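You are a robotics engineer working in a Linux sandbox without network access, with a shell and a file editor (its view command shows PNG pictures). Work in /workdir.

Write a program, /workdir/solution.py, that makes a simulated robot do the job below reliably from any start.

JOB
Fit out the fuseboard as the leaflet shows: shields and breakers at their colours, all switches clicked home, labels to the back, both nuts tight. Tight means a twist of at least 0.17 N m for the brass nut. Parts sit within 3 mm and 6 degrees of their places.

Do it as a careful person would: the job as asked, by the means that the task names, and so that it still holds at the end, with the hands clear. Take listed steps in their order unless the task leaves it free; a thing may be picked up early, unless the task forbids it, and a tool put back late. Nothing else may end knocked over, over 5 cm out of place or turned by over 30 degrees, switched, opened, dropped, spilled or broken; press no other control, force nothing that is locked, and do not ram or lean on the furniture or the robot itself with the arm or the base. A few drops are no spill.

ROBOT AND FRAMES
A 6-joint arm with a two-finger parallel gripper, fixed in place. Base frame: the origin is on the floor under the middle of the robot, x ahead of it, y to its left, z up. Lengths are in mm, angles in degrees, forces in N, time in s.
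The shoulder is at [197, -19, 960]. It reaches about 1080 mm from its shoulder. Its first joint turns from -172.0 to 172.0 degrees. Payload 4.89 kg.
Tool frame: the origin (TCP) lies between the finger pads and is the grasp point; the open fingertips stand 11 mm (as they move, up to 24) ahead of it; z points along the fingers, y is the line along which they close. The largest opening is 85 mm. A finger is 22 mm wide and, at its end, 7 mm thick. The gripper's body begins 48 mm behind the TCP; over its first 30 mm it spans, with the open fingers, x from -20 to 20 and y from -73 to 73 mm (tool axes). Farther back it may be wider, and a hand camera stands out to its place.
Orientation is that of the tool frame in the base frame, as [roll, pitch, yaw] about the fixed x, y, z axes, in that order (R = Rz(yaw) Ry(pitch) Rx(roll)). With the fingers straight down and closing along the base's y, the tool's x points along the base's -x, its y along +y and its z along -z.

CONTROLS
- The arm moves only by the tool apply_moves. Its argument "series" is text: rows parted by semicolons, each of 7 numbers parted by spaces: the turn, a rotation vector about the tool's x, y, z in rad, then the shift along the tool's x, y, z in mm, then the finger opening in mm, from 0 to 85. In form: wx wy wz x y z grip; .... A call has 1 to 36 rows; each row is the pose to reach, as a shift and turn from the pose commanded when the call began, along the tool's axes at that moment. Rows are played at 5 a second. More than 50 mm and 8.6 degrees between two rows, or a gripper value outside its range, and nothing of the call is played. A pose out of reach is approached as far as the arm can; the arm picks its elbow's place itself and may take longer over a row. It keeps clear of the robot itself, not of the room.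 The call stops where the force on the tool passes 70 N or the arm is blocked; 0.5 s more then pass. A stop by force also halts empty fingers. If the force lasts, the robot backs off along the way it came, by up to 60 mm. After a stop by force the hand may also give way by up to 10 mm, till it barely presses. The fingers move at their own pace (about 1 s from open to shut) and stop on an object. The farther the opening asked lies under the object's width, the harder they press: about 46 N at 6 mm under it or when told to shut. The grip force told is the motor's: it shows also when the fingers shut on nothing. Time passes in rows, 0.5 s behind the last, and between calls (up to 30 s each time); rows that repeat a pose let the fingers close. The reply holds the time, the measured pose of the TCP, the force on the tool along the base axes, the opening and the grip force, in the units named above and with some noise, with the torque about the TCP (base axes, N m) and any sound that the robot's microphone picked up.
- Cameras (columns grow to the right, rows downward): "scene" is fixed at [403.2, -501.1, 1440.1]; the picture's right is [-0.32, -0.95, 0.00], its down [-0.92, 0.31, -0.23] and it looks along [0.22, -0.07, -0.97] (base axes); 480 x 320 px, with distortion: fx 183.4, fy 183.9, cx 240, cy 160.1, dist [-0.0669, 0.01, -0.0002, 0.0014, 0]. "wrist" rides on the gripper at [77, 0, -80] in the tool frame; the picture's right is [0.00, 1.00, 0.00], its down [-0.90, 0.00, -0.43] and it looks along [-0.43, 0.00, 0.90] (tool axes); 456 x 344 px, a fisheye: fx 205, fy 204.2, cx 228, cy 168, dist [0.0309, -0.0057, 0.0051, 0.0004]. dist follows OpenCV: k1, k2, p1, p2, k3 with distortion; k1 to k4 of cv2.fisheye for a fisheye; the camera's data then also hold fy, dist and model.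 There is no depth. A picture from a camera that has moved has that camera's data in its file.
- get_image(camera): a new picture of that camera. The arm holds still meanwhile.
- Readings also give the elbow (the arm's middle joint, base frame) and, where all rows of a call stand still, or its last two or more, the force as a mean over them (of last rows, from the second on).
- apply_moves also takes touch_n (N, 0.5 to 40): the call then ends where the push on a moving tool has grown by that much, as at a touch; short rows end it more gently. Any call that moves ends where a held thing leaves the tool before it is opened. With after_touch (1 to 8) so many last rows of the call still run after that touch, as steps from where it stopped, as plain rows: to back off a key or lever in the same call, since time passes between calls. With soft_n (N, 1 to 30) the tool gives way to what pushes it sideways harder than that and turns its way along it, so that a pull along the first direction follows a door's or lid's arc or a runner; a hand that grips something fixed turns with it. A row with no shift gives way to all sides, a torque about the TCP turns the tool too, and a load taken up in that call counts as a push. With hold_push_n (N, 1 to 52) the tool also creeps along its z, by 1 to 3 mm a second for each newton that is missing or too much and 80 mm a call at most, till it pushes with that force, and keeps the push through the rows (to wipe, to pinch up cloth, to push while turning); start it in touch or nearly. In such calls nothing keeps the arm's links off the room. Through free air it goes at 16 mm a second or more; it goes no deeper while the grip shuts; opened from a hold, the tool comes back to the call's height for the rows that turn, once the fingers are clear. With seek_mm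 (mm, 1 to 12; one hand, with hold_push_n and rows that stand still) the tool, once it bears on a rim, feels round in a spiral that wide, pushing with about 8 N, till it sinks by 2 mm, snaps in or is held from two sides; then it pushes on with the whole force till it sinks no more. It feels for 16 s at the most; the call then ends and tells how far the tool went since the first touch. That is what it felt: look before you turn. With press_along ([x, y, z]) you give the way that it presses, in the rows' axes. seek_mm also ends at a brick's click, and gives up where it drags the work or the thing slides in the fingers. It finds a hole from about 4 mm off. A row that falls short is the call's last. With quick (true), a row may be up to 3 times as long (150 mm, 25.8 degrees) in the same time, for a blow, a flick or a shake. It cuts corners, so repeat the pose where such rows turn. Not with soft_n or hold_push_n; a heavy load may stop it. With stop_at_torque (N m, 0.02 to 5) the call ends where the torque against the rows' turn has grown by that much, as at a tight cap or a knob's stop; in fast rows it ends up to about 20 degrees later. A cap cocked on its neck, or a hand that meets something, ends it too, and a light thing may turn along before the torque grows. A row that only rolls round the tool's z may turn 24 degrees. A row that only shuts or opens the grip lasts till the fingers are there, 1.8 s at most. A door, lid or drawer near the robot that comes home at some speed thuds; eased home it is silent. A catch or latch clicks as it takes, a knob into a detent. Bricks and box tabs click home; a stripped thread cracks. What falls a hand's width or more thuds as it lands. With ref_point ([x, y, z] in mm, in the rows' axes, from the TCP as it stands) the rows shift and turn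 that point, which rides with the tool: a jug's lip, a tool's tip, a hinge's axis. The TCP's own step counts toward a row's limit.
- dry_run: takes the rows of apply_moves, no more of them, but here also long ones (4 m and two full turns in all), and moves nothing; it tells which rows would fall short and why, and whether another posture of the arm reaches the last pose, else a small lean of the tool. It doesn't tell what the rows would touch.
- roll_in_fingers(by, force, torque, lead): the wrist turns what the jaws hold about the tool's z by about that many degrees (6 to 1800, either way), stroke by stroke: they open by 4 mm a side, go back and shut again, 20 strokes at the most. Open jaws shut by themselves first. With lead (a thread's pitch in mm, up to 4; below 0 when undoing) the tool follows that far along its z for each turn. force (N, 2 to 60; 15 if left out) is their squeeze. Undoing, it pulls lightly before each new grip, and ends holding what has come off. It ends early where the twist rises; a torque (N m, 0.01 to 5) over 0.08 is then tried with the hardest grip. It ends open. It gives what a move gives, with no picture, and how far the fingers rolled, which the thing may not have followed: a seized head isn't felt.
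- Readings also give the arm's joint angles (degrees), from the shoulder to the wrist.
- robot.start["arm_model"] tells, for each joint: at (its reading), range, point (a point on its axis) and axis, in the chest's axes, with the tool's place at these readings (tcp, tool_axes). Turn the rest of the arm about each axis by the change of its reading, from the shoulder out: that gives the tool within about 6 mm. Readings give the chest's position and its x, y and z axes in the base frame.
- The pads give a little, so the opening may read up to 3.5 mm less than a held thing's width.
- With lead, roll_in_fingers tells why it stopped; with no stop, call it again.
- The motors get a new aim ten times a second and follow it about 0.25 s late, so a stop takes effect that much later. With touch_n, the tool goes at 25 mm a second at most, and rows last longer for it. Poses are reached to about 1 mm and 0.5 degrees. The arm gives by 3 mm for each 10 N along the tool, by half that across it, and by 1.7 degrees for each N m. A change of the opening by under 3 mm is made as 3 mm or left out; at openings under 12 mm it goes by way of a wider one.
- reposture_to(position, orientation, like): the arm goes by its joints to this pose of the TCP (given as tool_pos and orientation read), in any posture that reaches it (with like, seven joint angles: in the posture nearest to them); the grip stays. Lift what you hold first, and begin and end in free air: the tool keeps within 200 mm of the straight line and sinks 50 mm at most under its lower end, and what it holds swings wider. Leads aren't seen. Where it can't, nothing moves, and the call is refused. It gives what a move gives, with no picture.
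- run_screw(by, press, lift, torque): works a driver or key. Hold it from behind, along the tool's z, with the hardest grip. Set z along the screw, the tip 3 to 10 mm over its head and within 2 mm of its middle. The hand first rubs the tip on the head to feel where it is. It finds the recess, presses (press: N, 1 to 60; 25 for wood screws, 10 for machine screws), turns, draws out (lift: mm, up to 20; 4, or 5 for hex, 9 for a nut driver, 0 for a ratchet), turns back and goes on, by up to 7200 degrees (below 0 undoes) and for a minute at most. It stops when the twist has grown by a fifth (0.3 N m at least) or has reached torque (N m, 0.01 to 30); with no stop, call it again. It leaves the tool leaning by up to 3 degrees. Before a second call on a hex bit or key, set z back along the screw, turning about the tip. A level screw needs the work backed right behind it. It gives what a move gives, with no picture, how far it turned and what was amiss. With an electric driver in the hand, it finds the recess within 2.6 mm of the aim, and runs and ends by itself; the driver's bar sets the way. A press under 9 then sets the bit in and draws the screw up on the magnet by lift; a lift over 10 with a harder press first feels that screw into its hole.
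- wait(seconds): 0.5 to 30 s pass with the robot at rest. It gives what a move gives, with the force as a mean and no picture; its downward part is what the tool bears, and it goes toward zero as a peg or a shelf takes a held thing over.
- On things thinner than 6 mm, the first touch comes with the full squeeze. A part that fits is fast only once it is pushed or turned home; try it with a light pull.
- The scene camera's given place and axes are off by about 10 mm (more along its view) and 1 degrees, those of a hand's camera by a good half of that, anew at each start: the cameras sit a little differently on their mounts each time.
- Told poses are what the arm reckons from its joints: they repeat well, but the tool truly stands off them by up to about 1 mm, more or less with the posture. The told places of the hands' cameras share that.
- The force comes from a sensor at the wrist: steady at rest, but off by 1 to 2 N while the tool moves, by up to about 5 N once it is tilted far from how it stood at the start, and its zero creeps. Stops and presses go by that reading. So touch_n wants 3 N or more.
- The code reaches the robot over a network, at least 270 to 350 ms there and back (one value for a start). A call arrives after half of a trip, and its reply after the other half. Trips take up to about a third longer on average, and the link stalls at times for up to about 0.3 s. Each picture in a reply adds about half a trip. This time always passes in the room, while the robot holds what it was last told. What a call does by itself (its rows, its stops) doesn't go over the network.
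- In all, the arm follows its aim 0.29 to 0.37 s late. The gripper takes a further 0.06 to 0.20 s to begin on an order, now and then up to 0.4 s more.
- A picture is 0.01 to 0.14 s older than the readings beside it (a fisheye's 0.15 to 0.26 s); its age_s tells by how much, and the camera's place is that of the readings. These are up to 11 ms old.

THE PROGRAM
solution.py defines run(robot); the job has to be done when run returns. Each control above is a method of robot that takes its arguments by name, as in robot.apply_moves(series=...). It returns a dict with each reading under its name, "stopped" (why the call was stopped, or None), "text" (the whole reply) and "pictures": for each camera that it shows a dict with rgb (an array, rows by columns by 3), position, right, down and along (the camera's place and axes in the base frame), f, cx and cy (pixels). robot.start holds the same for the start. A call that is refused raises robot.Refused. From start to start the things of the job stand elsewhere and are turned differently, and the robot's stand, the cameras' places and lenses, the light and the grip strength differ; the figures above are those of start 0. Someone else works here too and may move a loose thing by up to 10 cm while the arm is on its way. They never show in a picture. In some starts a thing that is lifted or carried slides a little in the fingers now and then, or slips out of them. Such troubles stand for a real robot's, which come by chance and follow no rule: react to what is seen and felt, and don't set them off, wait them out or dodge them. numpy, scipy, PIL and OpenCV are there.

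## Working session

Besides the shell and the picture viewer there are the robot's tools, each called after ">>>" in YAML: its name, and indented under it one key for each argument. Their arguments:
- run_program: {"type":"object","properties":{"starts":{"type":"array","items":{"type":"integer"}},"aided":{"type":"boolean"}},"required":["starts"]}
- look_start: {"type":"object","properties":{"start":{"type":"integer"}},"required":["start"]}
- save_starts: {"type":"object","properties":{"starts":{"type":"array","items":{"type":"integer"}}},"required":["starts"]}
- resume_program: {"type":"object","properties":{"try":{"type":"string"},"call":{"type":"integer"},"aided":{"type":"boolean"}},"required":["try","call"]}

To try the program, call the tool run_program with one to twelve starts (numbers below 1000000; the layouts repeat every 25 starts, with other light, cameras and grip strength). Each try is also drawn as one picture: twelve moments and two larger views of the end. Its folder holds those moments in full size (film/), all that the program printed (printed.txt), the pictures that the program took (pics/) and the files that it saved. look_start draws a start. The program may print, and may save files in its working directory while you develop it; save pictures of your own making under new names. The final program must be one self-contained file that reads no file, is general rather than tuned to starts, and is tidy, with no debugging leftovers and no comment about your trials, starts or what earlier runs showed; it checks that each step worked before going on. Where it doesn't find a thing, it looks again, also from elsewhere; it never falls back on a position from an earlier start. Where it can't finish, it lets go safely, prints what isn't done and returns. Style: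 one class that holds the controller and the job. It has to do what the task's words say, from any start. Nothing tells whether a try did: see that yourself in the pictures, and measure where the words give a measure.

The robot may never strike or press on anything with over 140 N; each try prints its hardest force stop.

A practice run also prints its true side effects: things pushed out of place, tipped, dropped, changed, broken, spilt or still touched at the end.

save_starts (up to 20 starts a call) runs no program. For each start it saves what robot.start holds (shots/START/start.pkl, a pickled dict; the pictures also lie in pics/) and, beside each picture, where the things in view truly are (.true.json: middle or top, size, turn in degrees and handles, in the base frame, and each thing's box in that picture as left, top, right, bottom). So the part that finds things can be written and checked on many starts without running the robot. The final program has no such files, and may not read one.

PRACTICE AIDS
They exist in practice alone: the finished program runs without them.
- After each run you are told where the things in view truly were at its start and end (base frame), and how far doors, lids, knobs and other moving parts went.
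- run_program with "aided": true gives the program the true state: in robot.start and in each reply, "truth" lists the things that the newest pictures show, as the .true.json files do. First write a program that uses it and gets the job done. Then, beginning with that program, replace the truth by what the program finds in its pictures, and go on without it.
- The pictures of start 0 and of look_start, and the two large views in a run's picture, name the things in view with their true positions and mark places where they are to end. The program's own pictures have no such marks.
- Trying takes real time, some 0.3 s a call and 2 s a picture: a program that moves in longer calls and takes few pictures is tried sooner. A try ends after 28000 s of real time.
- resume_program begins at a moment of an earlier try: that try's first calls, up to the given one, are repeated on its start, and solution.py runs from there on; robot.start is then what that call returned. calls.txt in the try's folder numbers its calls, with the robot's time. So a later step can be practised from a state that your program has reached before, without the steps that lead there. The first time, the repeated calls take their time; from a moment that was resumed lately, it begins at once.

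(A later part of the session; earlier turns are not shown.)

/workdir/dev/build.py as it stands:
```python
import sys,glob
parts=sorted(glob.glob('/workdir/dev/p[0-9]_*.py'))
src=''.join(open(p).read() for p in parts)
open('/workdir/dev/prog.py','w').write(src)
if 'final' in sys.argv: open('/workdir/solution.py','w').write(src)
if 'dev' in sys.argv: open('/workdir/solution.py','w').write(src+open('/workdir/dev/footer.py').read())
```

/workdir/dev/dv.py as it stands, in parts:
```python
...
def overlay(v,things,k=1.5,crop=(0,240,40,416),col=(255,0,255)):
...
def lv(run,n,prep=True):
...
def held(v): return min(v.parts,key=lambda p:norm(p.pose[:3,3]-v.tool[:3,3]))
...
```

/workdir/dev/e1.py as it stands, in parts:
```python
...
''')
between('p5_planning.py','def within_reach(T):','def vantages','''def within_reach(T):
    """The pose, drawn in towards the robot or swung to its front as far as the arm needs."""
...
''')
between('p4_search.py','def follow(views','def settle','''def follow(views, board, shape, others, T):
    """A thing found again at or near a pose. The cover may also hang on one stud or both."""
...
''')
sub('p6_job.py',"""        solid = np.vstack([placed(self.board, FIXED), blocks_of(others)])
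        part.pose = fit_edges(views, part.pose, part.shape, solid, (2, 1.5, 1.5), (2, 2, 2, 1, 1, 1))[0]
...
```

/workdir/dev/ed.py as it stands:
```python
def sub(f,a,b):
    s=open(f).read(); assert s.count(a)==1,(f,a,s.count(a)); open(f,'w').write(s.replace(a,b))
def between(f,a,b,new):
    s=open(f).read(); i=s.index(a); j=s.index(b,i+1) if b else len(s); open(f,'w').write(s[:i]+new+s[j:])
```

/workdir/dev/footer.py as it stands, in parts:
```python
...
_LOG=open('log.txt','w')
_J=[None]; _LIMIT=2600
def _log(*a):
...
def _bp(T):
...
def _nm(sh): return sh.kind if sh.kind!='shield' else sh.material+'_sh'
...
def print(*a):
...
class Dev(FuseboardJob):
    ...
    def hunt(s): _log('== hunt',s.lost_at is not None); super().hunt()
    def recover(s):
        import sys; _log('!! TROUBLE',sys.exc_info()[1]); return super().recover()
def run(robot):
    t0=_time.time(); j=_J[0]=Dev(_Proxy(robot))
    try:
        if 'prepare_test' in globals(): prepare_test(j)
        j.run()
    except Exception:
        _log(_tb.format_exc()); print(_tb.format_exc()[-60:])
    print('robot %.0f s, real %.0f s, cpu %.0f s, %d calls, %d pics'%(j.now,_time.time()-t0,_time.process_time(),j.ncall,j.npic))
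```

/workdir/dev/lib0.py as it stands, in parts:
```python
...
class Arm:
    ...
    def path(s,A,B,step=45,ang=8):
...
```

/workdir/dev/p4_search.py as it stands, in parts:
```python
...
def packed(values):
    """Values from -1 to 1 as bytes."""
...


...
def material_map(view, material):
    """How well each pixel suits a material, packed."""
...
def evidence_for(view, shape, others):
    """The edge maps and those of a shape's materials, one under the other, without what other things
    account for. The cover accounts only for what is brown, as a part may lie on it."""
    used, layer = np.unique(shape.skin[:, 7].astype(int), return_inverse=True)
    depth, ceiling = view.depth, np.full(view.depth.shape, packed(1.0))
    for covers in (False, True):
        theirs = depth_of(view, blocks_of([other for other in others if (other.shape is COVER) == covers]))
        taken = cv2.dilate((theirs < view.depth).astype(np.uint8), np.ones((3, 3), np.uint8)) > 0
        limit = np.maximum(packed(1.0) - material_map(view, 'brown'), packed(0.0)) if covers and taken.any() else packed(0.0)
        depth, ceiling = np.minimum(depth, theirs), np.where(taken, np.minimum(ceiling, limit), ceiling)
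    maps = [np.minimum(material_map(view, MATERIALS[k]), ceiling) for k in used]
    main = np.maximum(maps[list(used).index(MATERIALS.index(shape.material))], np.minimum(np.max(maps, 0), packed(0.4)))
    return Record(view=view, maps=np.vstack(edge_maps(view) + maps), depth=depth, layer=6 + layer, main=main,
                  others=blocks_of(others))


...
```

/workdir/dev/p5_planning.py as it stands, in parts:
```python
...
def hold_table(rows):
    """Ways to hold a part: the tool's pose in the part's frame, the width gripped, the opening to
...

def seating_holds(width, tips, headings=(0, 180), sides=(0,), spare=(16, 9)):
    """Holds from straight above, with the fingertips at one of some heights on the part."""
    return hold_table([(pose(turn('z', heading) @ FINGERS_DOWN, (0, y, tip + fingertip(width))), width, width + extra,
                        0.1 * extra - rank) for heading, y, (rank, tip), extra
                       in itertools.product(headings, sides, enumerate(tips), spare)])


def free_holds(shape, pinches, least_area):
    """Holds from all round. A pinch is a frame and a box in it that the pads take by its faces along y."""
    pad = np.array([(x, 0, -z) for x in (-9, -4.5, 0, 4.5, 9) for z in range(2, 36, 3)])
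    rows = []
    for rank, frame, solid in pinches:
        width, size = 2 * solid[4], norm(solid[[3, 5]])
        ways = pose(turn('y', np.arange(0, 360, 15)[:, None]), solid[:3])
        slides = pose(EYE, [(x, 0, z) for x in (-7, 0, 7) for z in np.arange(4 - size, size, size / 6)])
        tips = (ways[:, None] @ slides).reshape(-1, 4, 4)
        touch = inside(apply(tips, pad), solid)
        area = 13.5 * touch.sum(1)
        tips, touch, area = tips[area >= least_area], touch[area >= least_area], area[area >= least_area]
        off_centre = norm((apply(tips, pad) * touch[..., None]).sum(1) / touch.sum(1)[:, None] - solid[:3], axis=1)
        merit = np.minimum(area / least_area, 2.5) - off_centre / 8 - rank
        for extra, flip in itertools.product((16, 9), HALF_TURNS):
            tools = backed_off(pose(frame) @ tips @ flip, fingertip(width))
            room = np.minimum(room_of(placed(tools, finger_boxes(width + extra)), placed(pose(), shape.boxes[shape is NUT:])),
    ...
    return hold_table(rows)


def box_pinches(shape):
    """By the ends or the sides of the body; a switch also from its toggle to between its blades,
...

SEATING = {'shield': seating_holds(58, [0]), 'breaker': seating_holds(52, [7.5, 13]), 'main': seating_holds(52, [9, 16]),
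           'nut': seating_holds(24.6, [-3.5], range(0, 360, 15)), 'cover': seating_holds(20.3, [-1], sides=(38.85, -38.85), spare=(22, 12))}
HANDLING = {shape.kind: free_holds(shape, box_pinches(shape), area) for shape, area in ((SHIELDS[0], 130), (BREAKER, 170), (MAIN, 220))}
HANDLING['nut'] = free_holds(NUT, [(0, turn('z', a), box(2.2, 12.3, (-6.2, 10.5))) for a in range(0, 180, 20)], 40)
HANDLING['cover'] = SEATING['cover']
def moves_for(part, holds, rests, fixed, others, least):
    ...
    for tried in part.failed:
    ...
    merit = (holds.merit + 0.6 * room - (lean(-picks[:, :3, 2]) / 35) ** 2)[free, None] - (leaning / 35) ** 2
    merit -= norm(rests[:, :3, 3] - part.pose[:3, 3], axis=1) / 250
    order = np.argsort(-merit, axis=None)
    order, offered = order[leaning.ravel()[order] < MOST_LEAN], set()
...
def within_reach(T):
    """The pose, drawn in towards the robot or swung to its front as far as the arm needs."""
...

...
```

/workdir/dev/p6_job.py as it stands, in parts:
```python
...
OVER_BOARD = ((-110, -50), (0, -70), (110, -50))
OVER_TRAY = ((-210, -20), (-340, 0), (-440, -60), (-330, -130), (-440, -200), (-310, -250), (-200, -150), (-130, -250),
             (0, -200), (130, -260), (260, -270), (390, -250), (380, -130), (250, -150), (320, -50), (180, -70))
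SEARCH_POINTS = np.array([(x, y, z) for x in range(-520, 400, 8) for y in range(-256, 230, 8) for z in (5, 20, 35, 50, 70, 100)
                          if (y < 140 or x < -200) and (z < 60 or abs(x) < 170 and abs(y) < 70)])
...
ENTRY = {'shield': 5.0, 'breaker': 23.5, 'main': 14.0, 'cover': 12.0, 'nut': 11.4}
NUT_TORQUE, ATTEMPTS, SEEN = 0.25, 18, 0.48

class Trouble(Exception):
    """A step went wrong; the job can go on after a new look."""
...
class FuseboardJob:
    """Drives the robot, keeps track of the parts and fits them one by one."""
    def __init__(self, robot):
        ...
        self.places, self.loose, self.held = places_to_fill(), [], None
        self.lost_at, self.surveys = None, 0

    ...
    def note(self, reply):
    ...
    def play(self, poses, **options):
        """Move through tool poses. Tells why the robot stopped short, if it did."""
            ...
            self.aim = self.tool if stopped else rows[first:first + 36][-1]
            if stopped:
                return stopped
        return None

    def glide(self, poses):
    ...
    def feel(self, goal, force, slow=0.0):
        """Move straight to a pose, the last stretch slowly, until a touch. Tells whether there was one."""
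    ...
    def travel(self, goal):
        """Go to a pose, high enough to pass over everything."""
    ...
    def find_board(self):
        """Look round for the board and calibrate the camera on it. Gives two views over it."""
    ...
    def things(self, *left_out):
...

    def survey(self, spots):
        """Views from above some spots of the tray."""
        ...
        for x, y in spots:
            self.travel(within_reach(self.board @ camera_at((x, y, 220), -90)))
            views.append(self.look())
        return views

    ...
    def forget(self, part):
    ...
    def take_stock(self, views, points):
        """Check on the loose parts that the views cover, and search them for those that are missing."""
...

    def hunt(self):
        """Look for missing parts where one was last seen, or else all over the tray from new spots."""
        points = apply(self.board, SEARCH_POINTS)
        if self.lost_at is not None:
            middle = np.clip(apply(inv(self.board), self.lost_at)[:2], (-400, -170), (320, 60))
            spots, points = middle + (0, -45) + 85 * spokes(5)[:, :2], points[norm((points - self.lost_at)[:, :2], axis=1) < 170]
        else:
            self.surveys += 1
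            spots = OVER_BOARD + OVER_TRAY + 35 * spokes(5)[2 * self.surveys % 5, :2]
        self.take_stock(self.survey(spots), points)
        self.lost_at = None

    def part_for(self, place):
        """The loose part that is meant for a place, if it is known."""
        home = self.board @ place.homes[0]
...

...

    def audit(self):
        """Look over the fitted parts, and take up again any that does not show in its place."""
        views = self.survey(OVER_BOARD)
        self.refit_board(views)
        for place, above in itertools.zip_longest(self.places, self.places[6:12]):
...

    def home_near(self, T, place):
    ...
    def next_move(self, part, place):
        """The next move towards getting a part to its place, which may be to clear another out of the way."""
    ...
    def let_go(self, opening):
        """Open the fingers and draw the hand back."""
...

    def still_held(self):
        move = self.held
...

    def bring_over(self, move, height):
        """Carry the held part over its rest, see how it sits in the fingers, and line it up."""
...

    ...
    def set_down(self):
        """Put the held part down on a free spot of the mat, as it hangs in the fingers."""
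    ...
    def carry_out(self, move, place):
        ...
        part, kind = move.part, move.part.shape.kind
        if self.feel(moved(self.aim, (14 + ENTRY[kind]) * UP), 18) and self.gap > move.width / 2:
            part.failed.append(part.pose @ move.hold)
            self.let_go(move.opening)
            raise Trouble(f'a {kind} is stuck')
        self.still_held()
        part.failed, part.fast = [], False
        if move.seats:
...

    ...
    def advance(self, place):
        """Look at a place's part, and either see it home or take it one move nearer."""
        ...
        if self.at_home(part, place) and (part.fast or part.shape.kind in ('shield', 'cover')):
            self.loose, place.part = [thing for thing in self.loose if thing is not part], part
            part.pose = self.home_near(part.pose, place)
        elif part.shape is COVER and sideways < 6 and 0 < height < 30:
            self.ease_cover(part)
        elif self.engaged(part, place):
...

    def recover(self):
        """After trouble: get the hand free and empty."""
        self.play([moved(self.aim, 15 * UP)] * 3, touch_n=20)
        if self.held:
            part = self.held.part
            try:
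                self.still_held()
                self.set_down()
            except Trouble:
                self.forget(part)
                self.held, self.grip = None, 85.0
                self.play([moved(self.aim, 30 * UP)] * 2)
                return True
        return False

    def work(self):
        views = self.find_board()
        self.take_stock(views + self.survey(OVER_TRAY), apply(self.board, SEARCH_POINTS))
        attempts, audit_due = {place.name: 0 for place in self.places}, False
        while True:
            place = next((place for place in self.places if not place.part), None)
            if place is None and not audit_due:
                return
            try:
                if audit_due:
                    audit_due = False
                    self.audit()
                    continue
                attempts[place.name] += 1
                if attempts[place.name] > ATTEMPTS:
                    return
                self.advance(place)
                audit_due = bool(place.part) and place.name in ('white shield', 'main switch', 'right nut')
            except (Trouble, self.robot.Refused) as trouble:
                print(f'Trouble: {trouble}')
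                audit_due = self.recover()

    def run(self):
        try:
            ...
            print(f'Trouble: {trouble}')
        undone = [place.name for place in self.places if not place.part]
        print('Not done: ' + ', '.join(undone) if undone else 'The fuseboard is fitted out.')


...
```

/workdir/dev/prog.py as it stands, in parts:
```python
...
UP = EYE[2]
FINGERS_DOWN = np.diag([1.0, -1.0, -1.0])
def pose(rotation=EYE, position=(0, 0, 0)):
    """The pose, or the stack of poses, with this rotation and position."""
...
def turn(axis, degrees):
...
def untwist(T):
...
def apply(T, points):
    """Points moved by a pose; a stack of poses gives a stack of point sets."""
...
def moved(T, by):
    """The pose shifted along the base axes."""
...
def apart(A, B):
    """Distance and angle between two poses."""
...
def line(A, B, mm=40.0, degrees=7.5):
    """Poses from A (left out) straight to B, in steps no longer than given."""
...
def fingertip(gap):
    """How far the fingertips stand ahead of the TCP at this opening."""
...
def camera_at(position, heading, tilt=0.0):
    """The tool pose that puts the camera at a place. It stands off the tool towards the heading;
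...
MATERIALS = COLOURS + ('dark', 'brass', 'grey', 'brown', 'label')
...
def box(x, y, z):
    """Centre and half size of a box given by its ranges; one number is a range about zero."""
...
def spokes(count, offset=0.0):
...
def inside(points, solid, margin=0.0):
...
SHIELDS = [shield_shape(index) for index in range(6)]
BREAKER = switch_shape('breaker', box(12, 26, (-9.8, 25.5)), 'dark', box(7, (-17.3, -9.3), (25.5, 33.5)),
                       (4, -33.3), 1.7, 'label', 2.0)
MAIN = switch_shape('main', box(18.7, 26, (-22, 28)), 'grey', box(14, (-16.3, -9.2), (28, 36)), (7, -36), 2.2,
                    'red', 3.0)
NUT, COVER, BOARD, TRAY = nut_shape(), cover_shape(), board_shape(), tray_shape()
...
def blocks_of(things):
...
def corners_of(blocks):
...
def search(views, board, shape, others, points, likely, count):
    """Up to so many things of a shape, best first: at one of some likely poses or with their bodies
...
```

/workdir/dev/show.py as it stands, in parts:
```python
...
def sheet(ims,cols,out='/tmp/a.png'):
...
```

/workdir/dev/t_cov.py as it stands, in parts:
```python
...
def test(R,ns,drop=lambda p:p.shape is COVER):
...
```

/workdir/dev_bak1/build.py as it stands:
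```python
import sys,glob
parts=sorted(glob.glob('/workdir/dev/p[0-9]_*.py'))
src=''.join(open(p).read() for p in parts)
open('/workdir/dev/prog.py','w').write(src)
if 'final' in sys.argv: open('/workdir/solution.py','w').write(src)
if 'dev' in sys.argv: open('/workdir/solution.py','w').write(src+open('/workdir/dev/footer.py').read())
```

```bash
cd /workdir/dev; cat > /tmp/e.py <<'EOF'
import sys; sys.path.insert(0,'/workdir/dev')
from ed import *
f='p4_search.py'
sub(f,"    maps = [np.minimum(material_map(view, MATERIALS[k]), ceiling) for k in used]\n",
"    maps = [np.minimum(material_map(view, MATERIALS[k]), packed(1.0) if shape is COVER else ceiling) for k in used]\n")
sub(f,"account for. The cover accounts only for what is brown, as a part may lie on it.","account for. Only the cover accounts for what is brown, and for nothing else.")
EOF
python /tmp/e.py; python build.py; cat > /tmp/t.py <<'EOF'
import sys; sys.path.insert(0,'/workdir/dev')
from t_cov import *
prog.LIKELY=-1
vs,f=test('020_start26',range(157,160)); ims=[overlay(v,f,1.0,(0,344,0,456)) for v in vs]
vs,f=test('020_start26',range(162,167)); ims+=[overlay(v,f,1.0,(0,344,0,456)) for v in vs[:3]]
test('020_start26',range(167,186))
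sheet(ims,3)
EOF
OMP_NUM_THREADS=1 python /tmp/t.py
```

```text
020_start26 3.8s [('q0.83', array([ -38.4, -129.5,   53.3,   19.1,  -14.9,   75.9]), np.float64(22.0))] true [ -38.9 -129.2   54. ] 76.0 22
020_start26 2.8s [('q0.83', array([ -38.5, -129. ,   53.3,   19.3,  -14.5,   75.5]), np.float64(22.0))] true [ -38.9 -129.1   54. ] 76.0 22
020_start26 5.7s [('q0.85', array([ -38.5, -129.2,   53. ,   19.1,  -15.1,   75.7]), np.float64(23.0))] true [ -38.9 -129.1   54. ] 76.0 22
```

View /tmp/a.png

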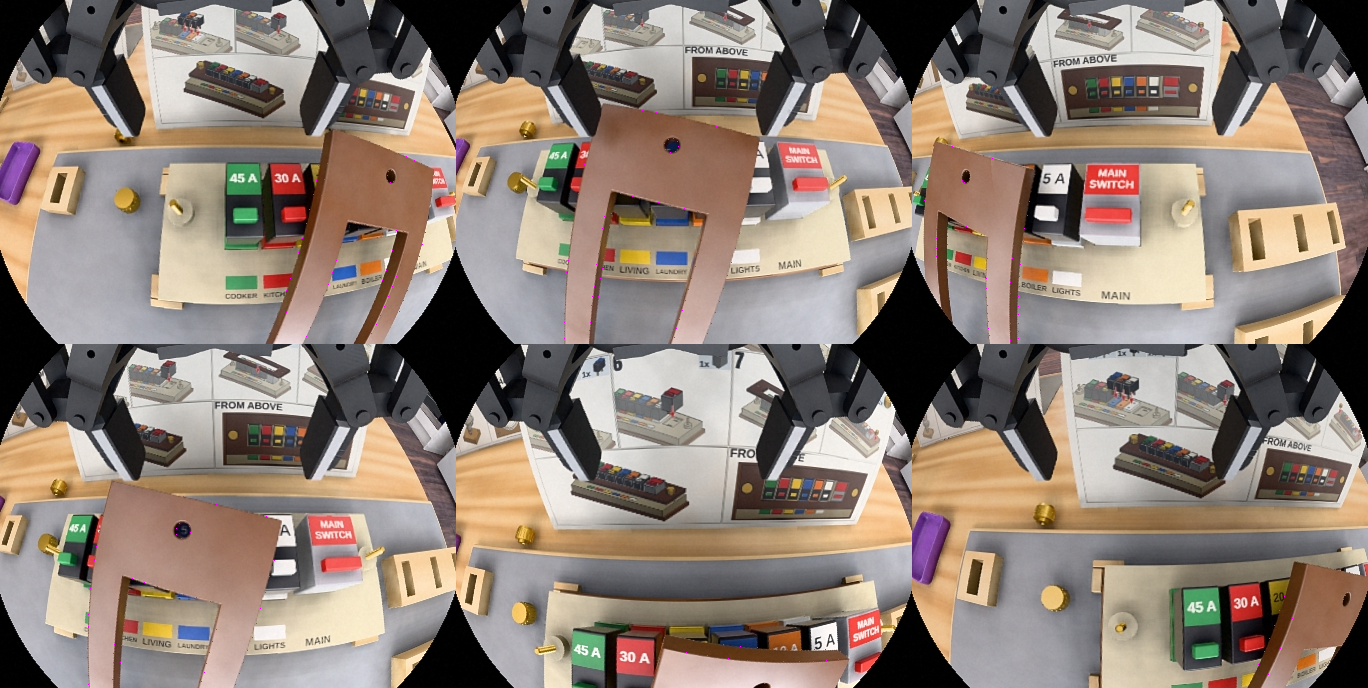

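```bash
cd /workdir/dev; cat > /tmp/e.py <<'EOF'
import sys; sys.path.insert(0,'/workdir/dev')
from ed import *
f='p6_job.py'
sub(f,"NUT_TORQUE, ATTEMPTS, SEEN = 0.25, 18, 0.48","NUT_TORQUE, ATTEMPTS, SURVEYS, SEEN = 0.25, 26, 4, 0.48")
sub(f,"self.lost_at, self.surveys = None, 0","self.lost_at, self.surveys, self.audit_due = None, 0, False")
sub(f,'''            if stopped:
                return stopped
        return None
''','''            if stopped and self.held and 'left the tool' in stopped:
                self.lose_hold()
            if stopped:
                return stopped
        return None
''')
sub(f,'''    def survey(self, spots):''','''    def survey(self, spots, height=220):''')
sub(f,"camera_at((x, y, 220), -90)))\n            views","camera_at((x, y, height), -90)))\n            views")
between(f,"    def hunt(self):","    def part_for(",'''    def hunt(self):
        """Look for missing parts where one was last seen, or else all over the tray from new spots.
        A missing cover may be propped up, so the hand then keeps higher."""
        points, lost_at, self.lost_at = apply(self.board, SEARCH_POINTS), self.lost_at, None
        if lost_at is not None:
            middle = np.clip(apply(inv(self.board), lost_at)[:2], (-400, -170), (320, 60))
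            spots, points = middle + (0, -45) + 85 * spokes(5)[:, :2], points[norm((points - lost_at)[:, :2], axis=1) < 170]
        else:
            self.surveys += 1
            spots = OVER_BOARD + OVER_TRAY + 35 * spokes(5)[2 * self.surveys % 5, :2]
        self.take_stock(self.survey(spots, 220 if any(thing.shape is COVER for thing in self.things()) else 290), points)
        self.lost_at = None

''')
sub(f,'''    def audit(self):
        """Look over the fitted parts, and take up again any that does not show in its place."""
        views = self.survey(OVER_BOARD)
''','''    def board_in_sight(self):
        """Whether no loose or missing part can be hiding the fitted ones."""
        corners = apply(inv(self.board), corners_of(blocks_of(self.loose)).reshape(-1, 3))
        return len(self.things()) == len(self.places) and not inside(corners, box(165, 45, (30, 200))).any()

    def audit(self):
        """Look over the fitted parts, and take up again any that does not show in its place."""
        self.audit_due = False
        views = self.survey(OVER_BOARD)
''')
between(f,"    def still_held(self):","    def bring_over(",'''    def lose_hold(self):
        move, self.held, self.audit_due = self.held, None, True
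        move.part.pose = self.tool @ inv(move.hold)
        self.forget(move.part)
        raise Trouble(f'a {move.part.shape.kind} slipped out of the fingers')

    def still_held(self):
        move = self.held
        move.part.pose = self.tool @ inv(move.hold)
        if self.gap < min(move.width - 11, 0.6 * move.width):
            self.lose_hold()

''')
sub(f,'''        if self.feel(moved(self.aim, (14 + ENTRY[kind]) * UP), 18) and self.gap > move.width / 2:
            part.failed.append(part.pose @ move.hold)
            self.let_go(move.opening)
            raise Trouble(f'a {kind} is stuck')
        self.still_held()
''','''        grasp, stuck = part.pose @ move.hold, self.feel(moved(self.aim, (14 + ENTRY[kind]) * UP), 18)
        self.still_held()
        if stuck:
            part.failed.append(grasp)
            self.let_go(move.opening)
            raise Trouble(f'a {kind} is stuck')
''')
sub(f,'''            self.loose, place.part = [thing for thing in self.loose if thing is not part], part
            part.pose = self.home_near(part.pose, place)
''','''            self.loose, place.part = [thing for thing in self.loose if thing is not part], part
            part.pose, self.surveys = self.home_near(part.pose, place), 0
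            self.audit_due |= place.name in ('white shield', 'main switch', 'right nut')
''')
between(f,"    def recover(self):","    def run(self):",'''    def recover(self):
        """After trouble: get the hand free and empty."""
        try:
            self.play([moved(self.aim, 15 * UP)] * 3, touch_n=20)
            if self.held:
                self.still_held()
                self.set_down()
        except Trouble as trouble:
            print(f'Trouble: {trouble}')
        if not self.held:
            self.play([moved(self.aim, 30 * UP)] * 2)

    def work(self):
        views = self.find_board()
        self.take_stock(views + self.survey(OVER_TRAY), apply(self.board, SEARCH_POINTS))
        attempts = {place.name: 0 for place in self.places}
        while self.audit_due or not all(place.part for place in self.places):
            place = next((place for place in self.places if not place.part), self.places[-1])
            attempts[place.name] += 1
            if attempts[place.name] > ATTEMPTS or self.surveys >= SURVEYS and self.part_for(place) is None:
                return
            try:
                if self.held:
                    self.recover()
                elif self.lost_at is not None:
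                    self.hunt()
                elif self.audit_due and self.board_in_sight():
                    self.audit()
                else:
                    self.advance(place)
            except (Trouble, self.robot.Refused) as trouble:
                print(f'Trouble: {trouble}')
                self.recover()

''')
between(f,"    def run(self):","        undone =",'''    def withdraw(self):
        """Put down whatever is still held, and take the hand clear of the work."""
        if self.held:
            self.feel(moved(self.aim, -150 * UP), 4)
            self.let_go(self.gap + 14)
        self.grip = 85.0
        self.travel(within_reach(self.board @ camera_at((0, -200, 300), -90)))

    def run(self):
        try:
            self.work()
            self.withdraw()
        except (Trouble, self.robot.Refused) as trouble:
            print(f'Trouble: {trouble}')
''')
f='p5_planning.py'
between(f,"def seating_holds(","def free_holds(",'''def seating_holds(width, tips, headings=(0, 180), spots=((0, 0),), spare=(16, 9)):
    """Holds from straight above some spots, with the fingertips at one of some heights on the part."""
    return hold_table([(pose(turn('z', heading) @ FINGERS_DOWN, (x, y, tip + fingertip(width))), width, width + extra,
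                        0.1 * extra - rank - abs(x) / 15) for heading, (x, y), (rank, tip), extra
                       in itertools.product(headings, spots, enumerate(tips), spare)])


''')
between(f,"SEATING = {","HANDLING['nut']",'''COVER_GRIPS = list(itertools.product((0, -35, 35, -70, 70), (-38.85, 38.85)))
SEATING = {'shield': seating_holds(58, [0]), 'breaker': seating_holds(52, [7.5, 13]), 'main': seating_holds(52, [9, 16]),
           'nut': seating_holds(24.6, [-3.5], range(0, 360, 15)),
           'cover': seating_holds(20.3, [-1], spots=COVER_GRIPS, spare=(22, 12))}
HANDLING = {shape.kind: free_holds(shape, box_pinches(shape), area)
            for shape, area in ((SHIELDS[0], 130), (BREAKER, 170), (MAIN, 220))}
''')
sub(f,"    merit -= norm(rests[:, :3, 3] - part.pose[:3, 3], axis=1) / 250\n",
"    mm, degrees = apart(part.pose, rests)\n    merit -= mm / 250 + degrees / 45 * (part.shape is COVER)\n")
sub('footer.py',"    def recover(s):\n        import sys; _log('!! TROUBLE',sys.exc_info()[1]); return super().recover()\n",
'''    def recover(s):
        import sys; _log('!! TROUBLE',sys.exc_info()[1]); return super().recover()
    def glide(s,poses):
        import sys
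        if s.held and sys._getframe(1).f_code.co_name=='travel' and len(poses)>6 and _RNG.random()<_DROP.get(s.held.part.shape.kind,0)*(not getattr(s.held.part,'was',0)) and _N[0]<_MAXDROP:
            _N[0]+=1; k=_RNG.integers(3,len(poses)-2); rows=[r for a,b in zip([s.aim]+list(poses),poses[:k+3]) for r in line(a,b,45,8.2)][:36]
            st=untwist(inv(s.aim)@np.array(rows)); w=s.held.width+8
            ser='; '.join(' '.join(f'{v:.5f}' for v in (*np.radians(t[3:]),*t[:3],w if i>=len(rows)-4 else 0)) for i,t in enumerate(st))
            s.note(s.robot.apply_moves(series=ser)); s.aim=s.tool; _log('## INJECT',_nm(s.held.part.shape),_bp(s.tool@inv(s.held.hold))); s.lose_hold()
        super().glide(poses)
    def tighten(s,move):
        super().tighten(move)
''')
sub('footer.py',"_J=[None];","_DROP={}; _MAXDROP=7; _N=[0]; _RNG=np.random.default_rng()\n_J=[None];")
EOF
python /tmp/e.py; python build.py; cat > /tmp/t.py <<'EOF'
import sys; sys.path.insert(0,'/workdir/dev')
from t_cov import *
class R: start=dict(orientation=[180,0,180],tool_pos=[0,0,0],finger_gap=85,contact_force=[0,0,0],text='',stopped=None)
for run,n,hunt in (('020_start26',157,1),('020_start26',156,0),('020_start4',0,0),('020_start14',0,0)):
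    if not n:
        import re; L=open('../runs/%s/log.txt'%run).read(); n=int(re.search(r'follow cover v\[(\d+)\]',L)[1])
    v=lv(run,n); j=FuseboardJob(R); j.board=B=v.board
    for p in v.parts: p.failed=[]
    j.loose=v.parts
    if hunt: c=test(run,range(157,160))[1][0]; c.failed=[]; j.loose.append(c)
    c=[p for p in j.loose if p.shape is COVER][0]
    m=j.next_move(c,j.places[13]); print(m.hold[:3,3],m.opening,apart(c.pose,m.rest),untwist(inv(B)@m.rest@m.hold))
EOF
python /tmp/t.py; grep -B12 -A22 "nut slipped" ../runs/020_start9/log.txt | cut -c1-150 | sed -n 3,34p
```

```text
020_start26 3.7s [('q0.83', array([ -38.4, -129.5,   53.3,   19.1,  -14.9,   75.9]), np.float64(22.0))] true [ -38.9 -129.2   54. ] 76.0 22
[ 0.  38.9 23.3] 42.3 (np.float64(139.45534442110113), np.float64(79.64194799164198)) [   0.    38.8  111.1   -0.  -180.    -0. ]
[ 0.  38.9 23.3] 42.3 (np.float64(180.94749922817664), np.float64(0.8028632177696228)) [   0.    38.8  111.1   -0.  -180.    -0. ]
[ 0.  38.9 23.3] 42.3 (np.float64(181.4307575130611), np.float64(0.7100871004402779)) [ -0.   38.9 111.1   0.  180.    0. ]
[ 0.  38.9 23.3] 42.3 (np.float64(191.36648271793993), np.float64(7.688831848070718)) [  -0.    38.9  111.1   -0.  -180.    -0. ]
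1173     call (-149.0 -0.6 93.6) F [-0.3  0.1  0.9] g 37.0 the twist at the wrist rose to the torque asked for fingers rolled: 280.0
1176 == advance left nut call 497
1182     follow nut v[150, 151] q0.78 a1455 (-148.1 0.1 70.5|-5 -1 -46) moved 6.2/106.3 ERR(0 -1 -2 t5/0)
1182    DONE left nut [ 0.1 -1.3  4.7] 
1182 == advance right nut call 501
1190     follow nut v[152, 153] q0.92 a1565 (-272.2 -9.9 9.2|-4 0 93) moved 0.6/6.6 ERR(0 -1 -1 t3/0)
1190   pick nut (-272.2 -9.9 9.2|-4 0 93) w25/41 lean 3/0 -> (148.0 -0.0 71.8|0 -0 0)
1194     follow nut v[154] q0.89 a761 (-272.5 -9.2 7.8|-4 -0 93) moved 1.6/0.6 ERR(0 0 -3 t3/0)
1201     gap 24.8 (-272.3 -9.4 8.8|0 0 93)  ERR(0 0 -2 t0/0)
1203     call (-272.6 -9.3 55.0) F [-0.3  0.3  0.3] g 0.0 row 7: the held thing left the tool; the commanded pose is n
1203 print Trouble: a nut slipped out of the fingers
1203 !! TROUBLE a nut slipped out of the fingers
1207 == audit
1216     refit [-0.36  0.14  0.1 ]
1216     follow breaker v[155, 156, 157] q0.70 a7368 (-98.3 0.9 59.6|2 -0 0) moved 1.0/1.9 ERR(0 0 -1 t2/0)
1216     follow breaker v[155, 156, 157] q0.61 a8676 (-68.5 0.9 59.8|2 1 0) moved 1.2/2.2 ERR(-1 1 -1 t2/0)
1216     follow breaker v[155, 156, 157] q0.63 a8829 (-38.3 0.6 59.8|2 1 0) moved 0.8/1.8 ERR(-0 0 -1 t2/0)
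1216     follow breaker v[155, 156, 157] q0.62 a8453 (-7.8 0.8 59.7|2 -0 0) moved 1.0/2.1 ERR(0 -0 -1 t2/0)
1216     follow breaker v[155, 156, 157] q0.58 a8558 (22.0 0.7 59.6|1 -0 -0) moved 0.7/1.5 ERR(0 -0 -1 t1/0)
1216     follow breaker v[155, 156, 157] q0.59 a9096 (51.7 0.7 59.5|2 0 -0) moved 0.8/1.8 ERR(-1 0 -1 t2/0)
1216     follow main v[155, 156, 157] q0.70 a15828 (94.0 0.5 56.2|-0 -1 -0) moved 1.4/1.3 ERR(1 0 -1 t1/0)
1216     follow cover v[155, 156, 157] q0.87 a35662 (-0.4 0.6 54.2|-1 -0 0) moved 1.3/0.8 ERR(-0 0 -1 t1/0)
1216     follow nut v[155, 156, 157] q0.71 a1516 (-149.2 0.4 70.0|-6 2 -29) moved 2.2/17.2 ERR(-1 -0 -2 t7/0)
1216 == advance right nut call 519
1216 == hunt True
1235     search nut want 1: q0.96(-269.3 -7.0 9.1|-5 3 156)
1235 == advance right nut call 529
1242     follow nut v[163, 164] q0.91 a1555 (-269.6 -6.8 8.8|-5 2 156) moved 0.4/0.7 ERR(1 0 -2 t4/0)
1242   pick nut (-269.6 -6.8 8.8|-5 2 156) w25/41 lean 4/0 -> (148.0 0.0 71.8|-0 0 60)
1247     follow nut v[165] q0.82 a813 (-266.1 -9.7 16.6|8 -5 160) moved 9.0/11.4 ERR(4 -3 6 t7/0)
1254     gap 24.4 (-269.5 -7.2 8.8|0 0 156)  ERR(1 -0 -2 t0/0)
1261     follow_in_hand nut v166 q0.70 a1306 (148.5 0.4 106.9|0 0 60) moved 0.2/0.0 ERR(0 0 -1 t0/0) prior ERR(-0 0 -2 t0/0)
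```

```bash
cd /workdir/dev; ls -la; wc -l p*.py footer.py build.py; cat build.py; cat footer.py
```

```text
total 404
drwxr-xr-x 3 agent agent  4096 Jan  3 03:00 .
drwxr-xr-x 9 agent agent  4096 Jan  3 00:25 ..
drwxr-xr-x 2 agent agent  4096 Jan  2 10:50 __pycache__
-rw-r--r-- 1 agent agent   216 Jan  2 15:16 all.sh
-rw-r--r-- 1 agent agent   327 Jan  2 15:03 build.py
-rw-r--r-- 1 agent agent  1929 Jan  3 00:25 dv.py
-rw-r--r-- 1 agent agent  8205 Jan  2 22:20 e1.py
-rw-r--r-- 1 agent agent  1712 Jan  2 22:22 e2.py
-rw-r--r-- 1 agent agent   241 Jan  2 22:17 ed.py
-rw-r--r-- 1 agent agent   875 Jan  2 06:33 ex.py
-rw-r--r-- 1 agent agent  5660 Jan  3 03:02 footer.py
-rw-r--r-- 1 agent agent  1703 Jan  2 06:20 geo.py
-rw-r--r-- 1 agent agent   176 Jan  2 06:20 he0.npy
-rw-r--r-- 1 agent agent  2476 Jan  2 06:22 lib0.py
-rw-r--r-- 1 agent agent 10061 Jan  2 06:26 meas.py
-rw-r--r-- 1 agent agent  5736 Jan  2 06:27 meas0.pkl
-rw-r--r-- 1 agent agent  7597 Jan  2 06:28 meas1.pkl
-rw-r--r-- 1 agent agent   776 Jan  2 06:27 meas2.py
-rw-r--r-- 1 agent agent  7138 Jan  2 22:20 p1_geometry.py
-rw-r--r-- 1 agent agent 10877 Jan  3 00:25 p2_shapes.py
-rw-r--r-- 1 agent agent 11159 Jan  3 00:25 p3_vision.py
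-rw-r--r-- 1 agent agent 20700 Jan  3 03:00 p4_search.py
-rw-r--r-- 1 agent agent 15287 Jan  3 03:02 p5_planning.py
-rw-r--r-- 1 agent agent 30016 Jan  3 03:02 p6_job.py
-rw-r--r-- 1 agent agent 95177 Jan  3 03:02 prog.py
-rw-r--r-- 1 agent agent   754 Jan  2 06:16 show.py
-rw-r--r-- 1 agent agent  1641 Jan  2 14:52 survey_sol.py
-rw-r--r-- 1 agent agent   320 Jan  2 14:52 sv.py
-rw-r--r-- 1 agent agent   431 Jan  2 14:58 sv2.py
-rw-r--r-- 1 agent agent  1180 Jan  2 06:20 t1.py
-rw-r--r-- 1 agent agent  1103 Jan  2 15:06 t_cal.py
-rw-r--r-- 1 agent agent  3072 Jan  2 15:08 t_col.py
-rw-r--r-- 1 agent agent   820 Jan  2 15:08 t_col2.py
-rw-r--r-- 1 agent agent  1174 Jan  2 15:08 t_col3.py
-rw-r--r-- 1 agent agent   867 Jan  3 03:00 t_cov.py
-rw-r--r-- 1 agent agent  2147 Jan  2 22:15 t_dim.py
-rw-r--r-- 1 agent agent   582 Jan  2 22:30 t_f.py
-rw-r--r-- 1 agent agent  1182 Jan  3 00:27 t_find.py
-rw-r--r-- 1 agent agent   893 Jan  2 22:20 t_ih.py
-rw-r--r-- 1 agent agent  1149 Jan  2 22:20 t_ih2.py
-rw-r--r-- 1 agent agent  1147 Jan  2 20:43 t_keep.py
-rw-r--r-- 1 agent agent   536 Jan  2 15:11 t_map.py
-rw-r--r-- 1 agent agent   666 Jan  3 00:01 t_mem.py
-rw-r--r-- 1 agent agent  1074 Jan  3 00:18 t_nut.py
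-rw-r--r-- 1 agent agent   778 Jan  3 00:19 t_nut2.py
-rw-r--r-- 1 agent agent   329 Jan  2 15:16 t_ov.py
-rw-r--r-- 1 agent agent  1469 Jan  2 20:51 t_plan.py
-rw-r--r-- 1 agent agent  1621 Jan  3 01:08 t_plan2.py
-rw-r--r-- 1 agent agent  1611 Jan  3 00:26 t_reg.py
-rw-r--r-- 1 agent agent   503 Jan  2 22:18 t_z.py
-rw-r--r-- 1 agent agent   421 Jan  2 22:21 t_z2.py
   177 p1_geometry.py
   208 p2_shapes.py
   206 p3_vision.py
   345 p4_search.py
   258 p5_planning.py
   597 p6_job.py
  1791 prog.py
    94 footer.py
     6 build.py
  3682 total
import sys,glob
parts=sorted(glob.glob('/workdir/dev/p[0-9]_*.py'))
src=''.join(open(p).read() for p in parts)
open('/workdir/dev/prog.py','w').write(src)
if 'final' in sys.argv: open('/workdir/solution.py','w').write(src)
if 'dev' in sys.argv: open('/workdir/solution.py','w').write(src+open('/workdir/dev/footer.py').read())


# ---- development wrapper
import time as _time, pickle as _pickle, traceback as _tb, os as _os
_LOG=open('log.txt','w')
_DROP={}; _MAXDROP=7; _N=[0]; _RNG=np.random.default_rng()
_J=[None]; _LIMIT=2600
def _log(*a):
    _print('%4.0f'%getattr(_J[0],'now',0),*a,file=_LOG,flush=True)
def _bp(T):
    j=_J[0]; s=untwist(inv(j.board)@T); return '(%.1f %.1f %.1f|%.0f %.0f %.0f)'%tuple(s)
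def _nm(sh): return sh.kind if sh.kind!='shield' else sh.material+'_sh'
def _wrapf(name,fmt):
    f=globals()[name]
    def g(*a,**k):
        r=f(*a,**k); t=fmt(r,*a,**k)
        if t: _log('   ',name,t)
        return r
    globals()[name]=g
_TR=[None]
def _tr(shape,T):
    if not _TR[0]: return ''
    key={'main':'main','breaker':'breaker','nut':'brass nut','cover':'cover frame'}.get(shape.kind) or shape.material+' shield'
    c=[t for t in _TR[0] if key in t['name'] and 'centre' in t]
    if not c: return ' T?'
    t=min(c,key=lambda t:norm(np.array(t['centre'])-T[:3,3]))
    return ' ERR(%.0f %.0f %.0f t%.0f/%.0f)'%(*(_J[0].board[:3,:3].T@(T[:3,3]-t['centre'])),lean(T[:3,2]),t.get('tilt',-1))
class _Proxy:
    def __init__(s,r): s._r=r
    def __getattr__(s,n): return getattr(s._r,n)
    def get_image(s,**k):
        r=s._r.get_image(**k); _TR[0]=r.get('truth'); return r
def _cmp(T,r): return 'q%.2f a%.0f %s moved %.1f/%.1f'%(r.quality,r.area,_bp(r.pose),*apart(T,r.pose))+_tr(r.shape,r.pose)
_wrapf('follow',lambda r,views,board,shape,others,T: '%s v%s %s'%(_nm(shape),[v.n for v in views],_cmp(T,r)))
_wrapf('follow_in_hand',lambda r,view,board,shape,others,T: '%s v%d %s prior%s'%(_nm(shape),view.n,_cmp(T,r),_tr(shape,T)))
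_wrapf('search',lambda r,views,board,shape,others,points,likely,count: count and '%s want %d: '%(_nm(shape),count)+' '.join('q%.2f%s'%(t.quality,_bp(t.pose)) for t in r))
_print=print
def print(*a):
    if not str(a[0]).startswith('Trouble'): _print(*a)
    else: _log('print',*a)
class Dev(FuseboardJob):
    npic=0; ncall=0
    def note(s,reply):
        s.now=reply['time']; s.ncall+=1; r=super().note(reply)
        ex=[l for l in reply['text'].split('\n') if l.startswith(('heard','fingers rolled','the tool went'))]
        if (r or ex) and getattr(s,'board',None) is not None: _log('    call',_bp(s.tool)[:-1].split('|')[0]+')','F',(s.board[:3,:3].T@s.force).round(1),'g',s.gap,(r or '').replace('the force on the tool changed by as much as was asked','TOUCH').replace('it sank and bears again, or is held from two sides','SANK').replace('stopped in ','')[:60],*ex)
        return r
    def look(s):
        v=super().look(); s.npic+=1; v.n=s.npic
        _pickle.dump(dict(rgb=v.rgb.astype(np.uint8),told=v.told,camera=v.camera,tool=v.tool,hand=v.hand,lens=v.lens,focal=v.focal,centre=v.centre,grey=s.grey,board=s.board,truth=_TR[0],
            things=[(t.shape.kind,t.shape.material,t.pose) for t in s.things()]),open('v%03d.pkl'%v.n,'wb'))
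        return v
    def find_board(s):
        r=super().find_board(); _log('board',untwist(s.board).round(1),untwist(s.correction).round(1)); return r
    def refit_board(s,views):
        b=s.board; super().refit_board(views); _log('    refit',untwist(inv(b)@s.board)[[0,1,5]].round(2))
    def at_home(s,part,place):
        r=super().at_home(part,place); s.off=np.round(s.offset(part,place),1)
        if not r and s.off[0]<15: _log('    not home',place.name,s.off)
        return r
    def advance(s,place):
        if s.now>_LIMIT: raise RuntimeError('time')
        _log('== advance',place.name,'call',s.ncall+s.npic); super().advance(place)
        if place.part: _log('   DONE',place.name,s.off, '' if place.label is None else (place.part.label/place.part.label.sum()).round(2))
    def pick(s,move,views):
        _log('  pick',_nm(move.part.shape),_bp(move.part.pose),'w%.0f/%.0f lean %.0f/%.0f'%(move.width,move.opening,lean(-(move.part.pose@move.hold)[:3,2]),lean(-(move.rest@move.hold)[:3,2])),'->',_bp(move.rest))
        try: super().pick(move,views)
        finally: _log('    gap',s.gap,_bp(move.part.pose),_tr(move.part.shape,move.part.pose))
    def height_over(s,move):
        h=super().height_over(move); _log('    height %.1f F%.1f'%(h,s.force[2])); return h
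    def click_home(s,part):
        super().click_home(part); _log('    fast',part.fast)
    def audit(s): _log('== audit'); super().audit()
    def hunt(s): _log('== hunt',s.lost_at is not None); super().hunt()
    def recover(s):
        import sys; _log('!! TROUBLE',sys.exc_info()[1]); return super().recover()
    def glide(s,poses):
        import sys
        if s.held and sys._getframe(1).f_code.co_name=='travel' and len(poses)>6 and _RNG.random()<_DROP.get(s.held.part.shape.kind,0)*(not getattr(s.held.part,'was',0)) and _N[0]<_MAXDROP:
            _N[0]+=1; k=_RNG.integers(3,len(poses)-2); rows=[r for a,b in zip([s.aim]+list(poses),poses[:k+3]) for r in line(a,b,45,8.2)][:36]
            st=untwist(inv(s.aim)@np.array(rows)); w=s.held.width+8
            ser='; '.join(' '.join(f'{v:.5f}' for v in (*np.radians(t[3:]),*t[:3],w if i>=len(rows)-4 else 0)) for i,t in enumerate(st))
            s.note(s.robot.apply_moves(series=ser)); s.aim=s.tool; _log('## INJECT',_nm(s.held.part.shape),_bp(s.tool@inv(s.held.hold))); s.lose_hold()
        super().glide(poses)
    def tighten(s,move):
        super().tighten(move)
def run(robot):
    t0=_time.time(); j=_J[0]=Dev(_Proxy(robot))
    try:
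        if 'prepare_test' in globals(): prepare_test(j)
        j.run()
    except Exception:
        _log(_tb.format_exc()); print(_tb.format_exc()[-60:])
    print('robot %.0f s, real %.0f s, cpu %.0f s, %d calls, %d pics'%(j.now,_time.time()-t0,_time.process_time(),j.ncall,j.npic))
```

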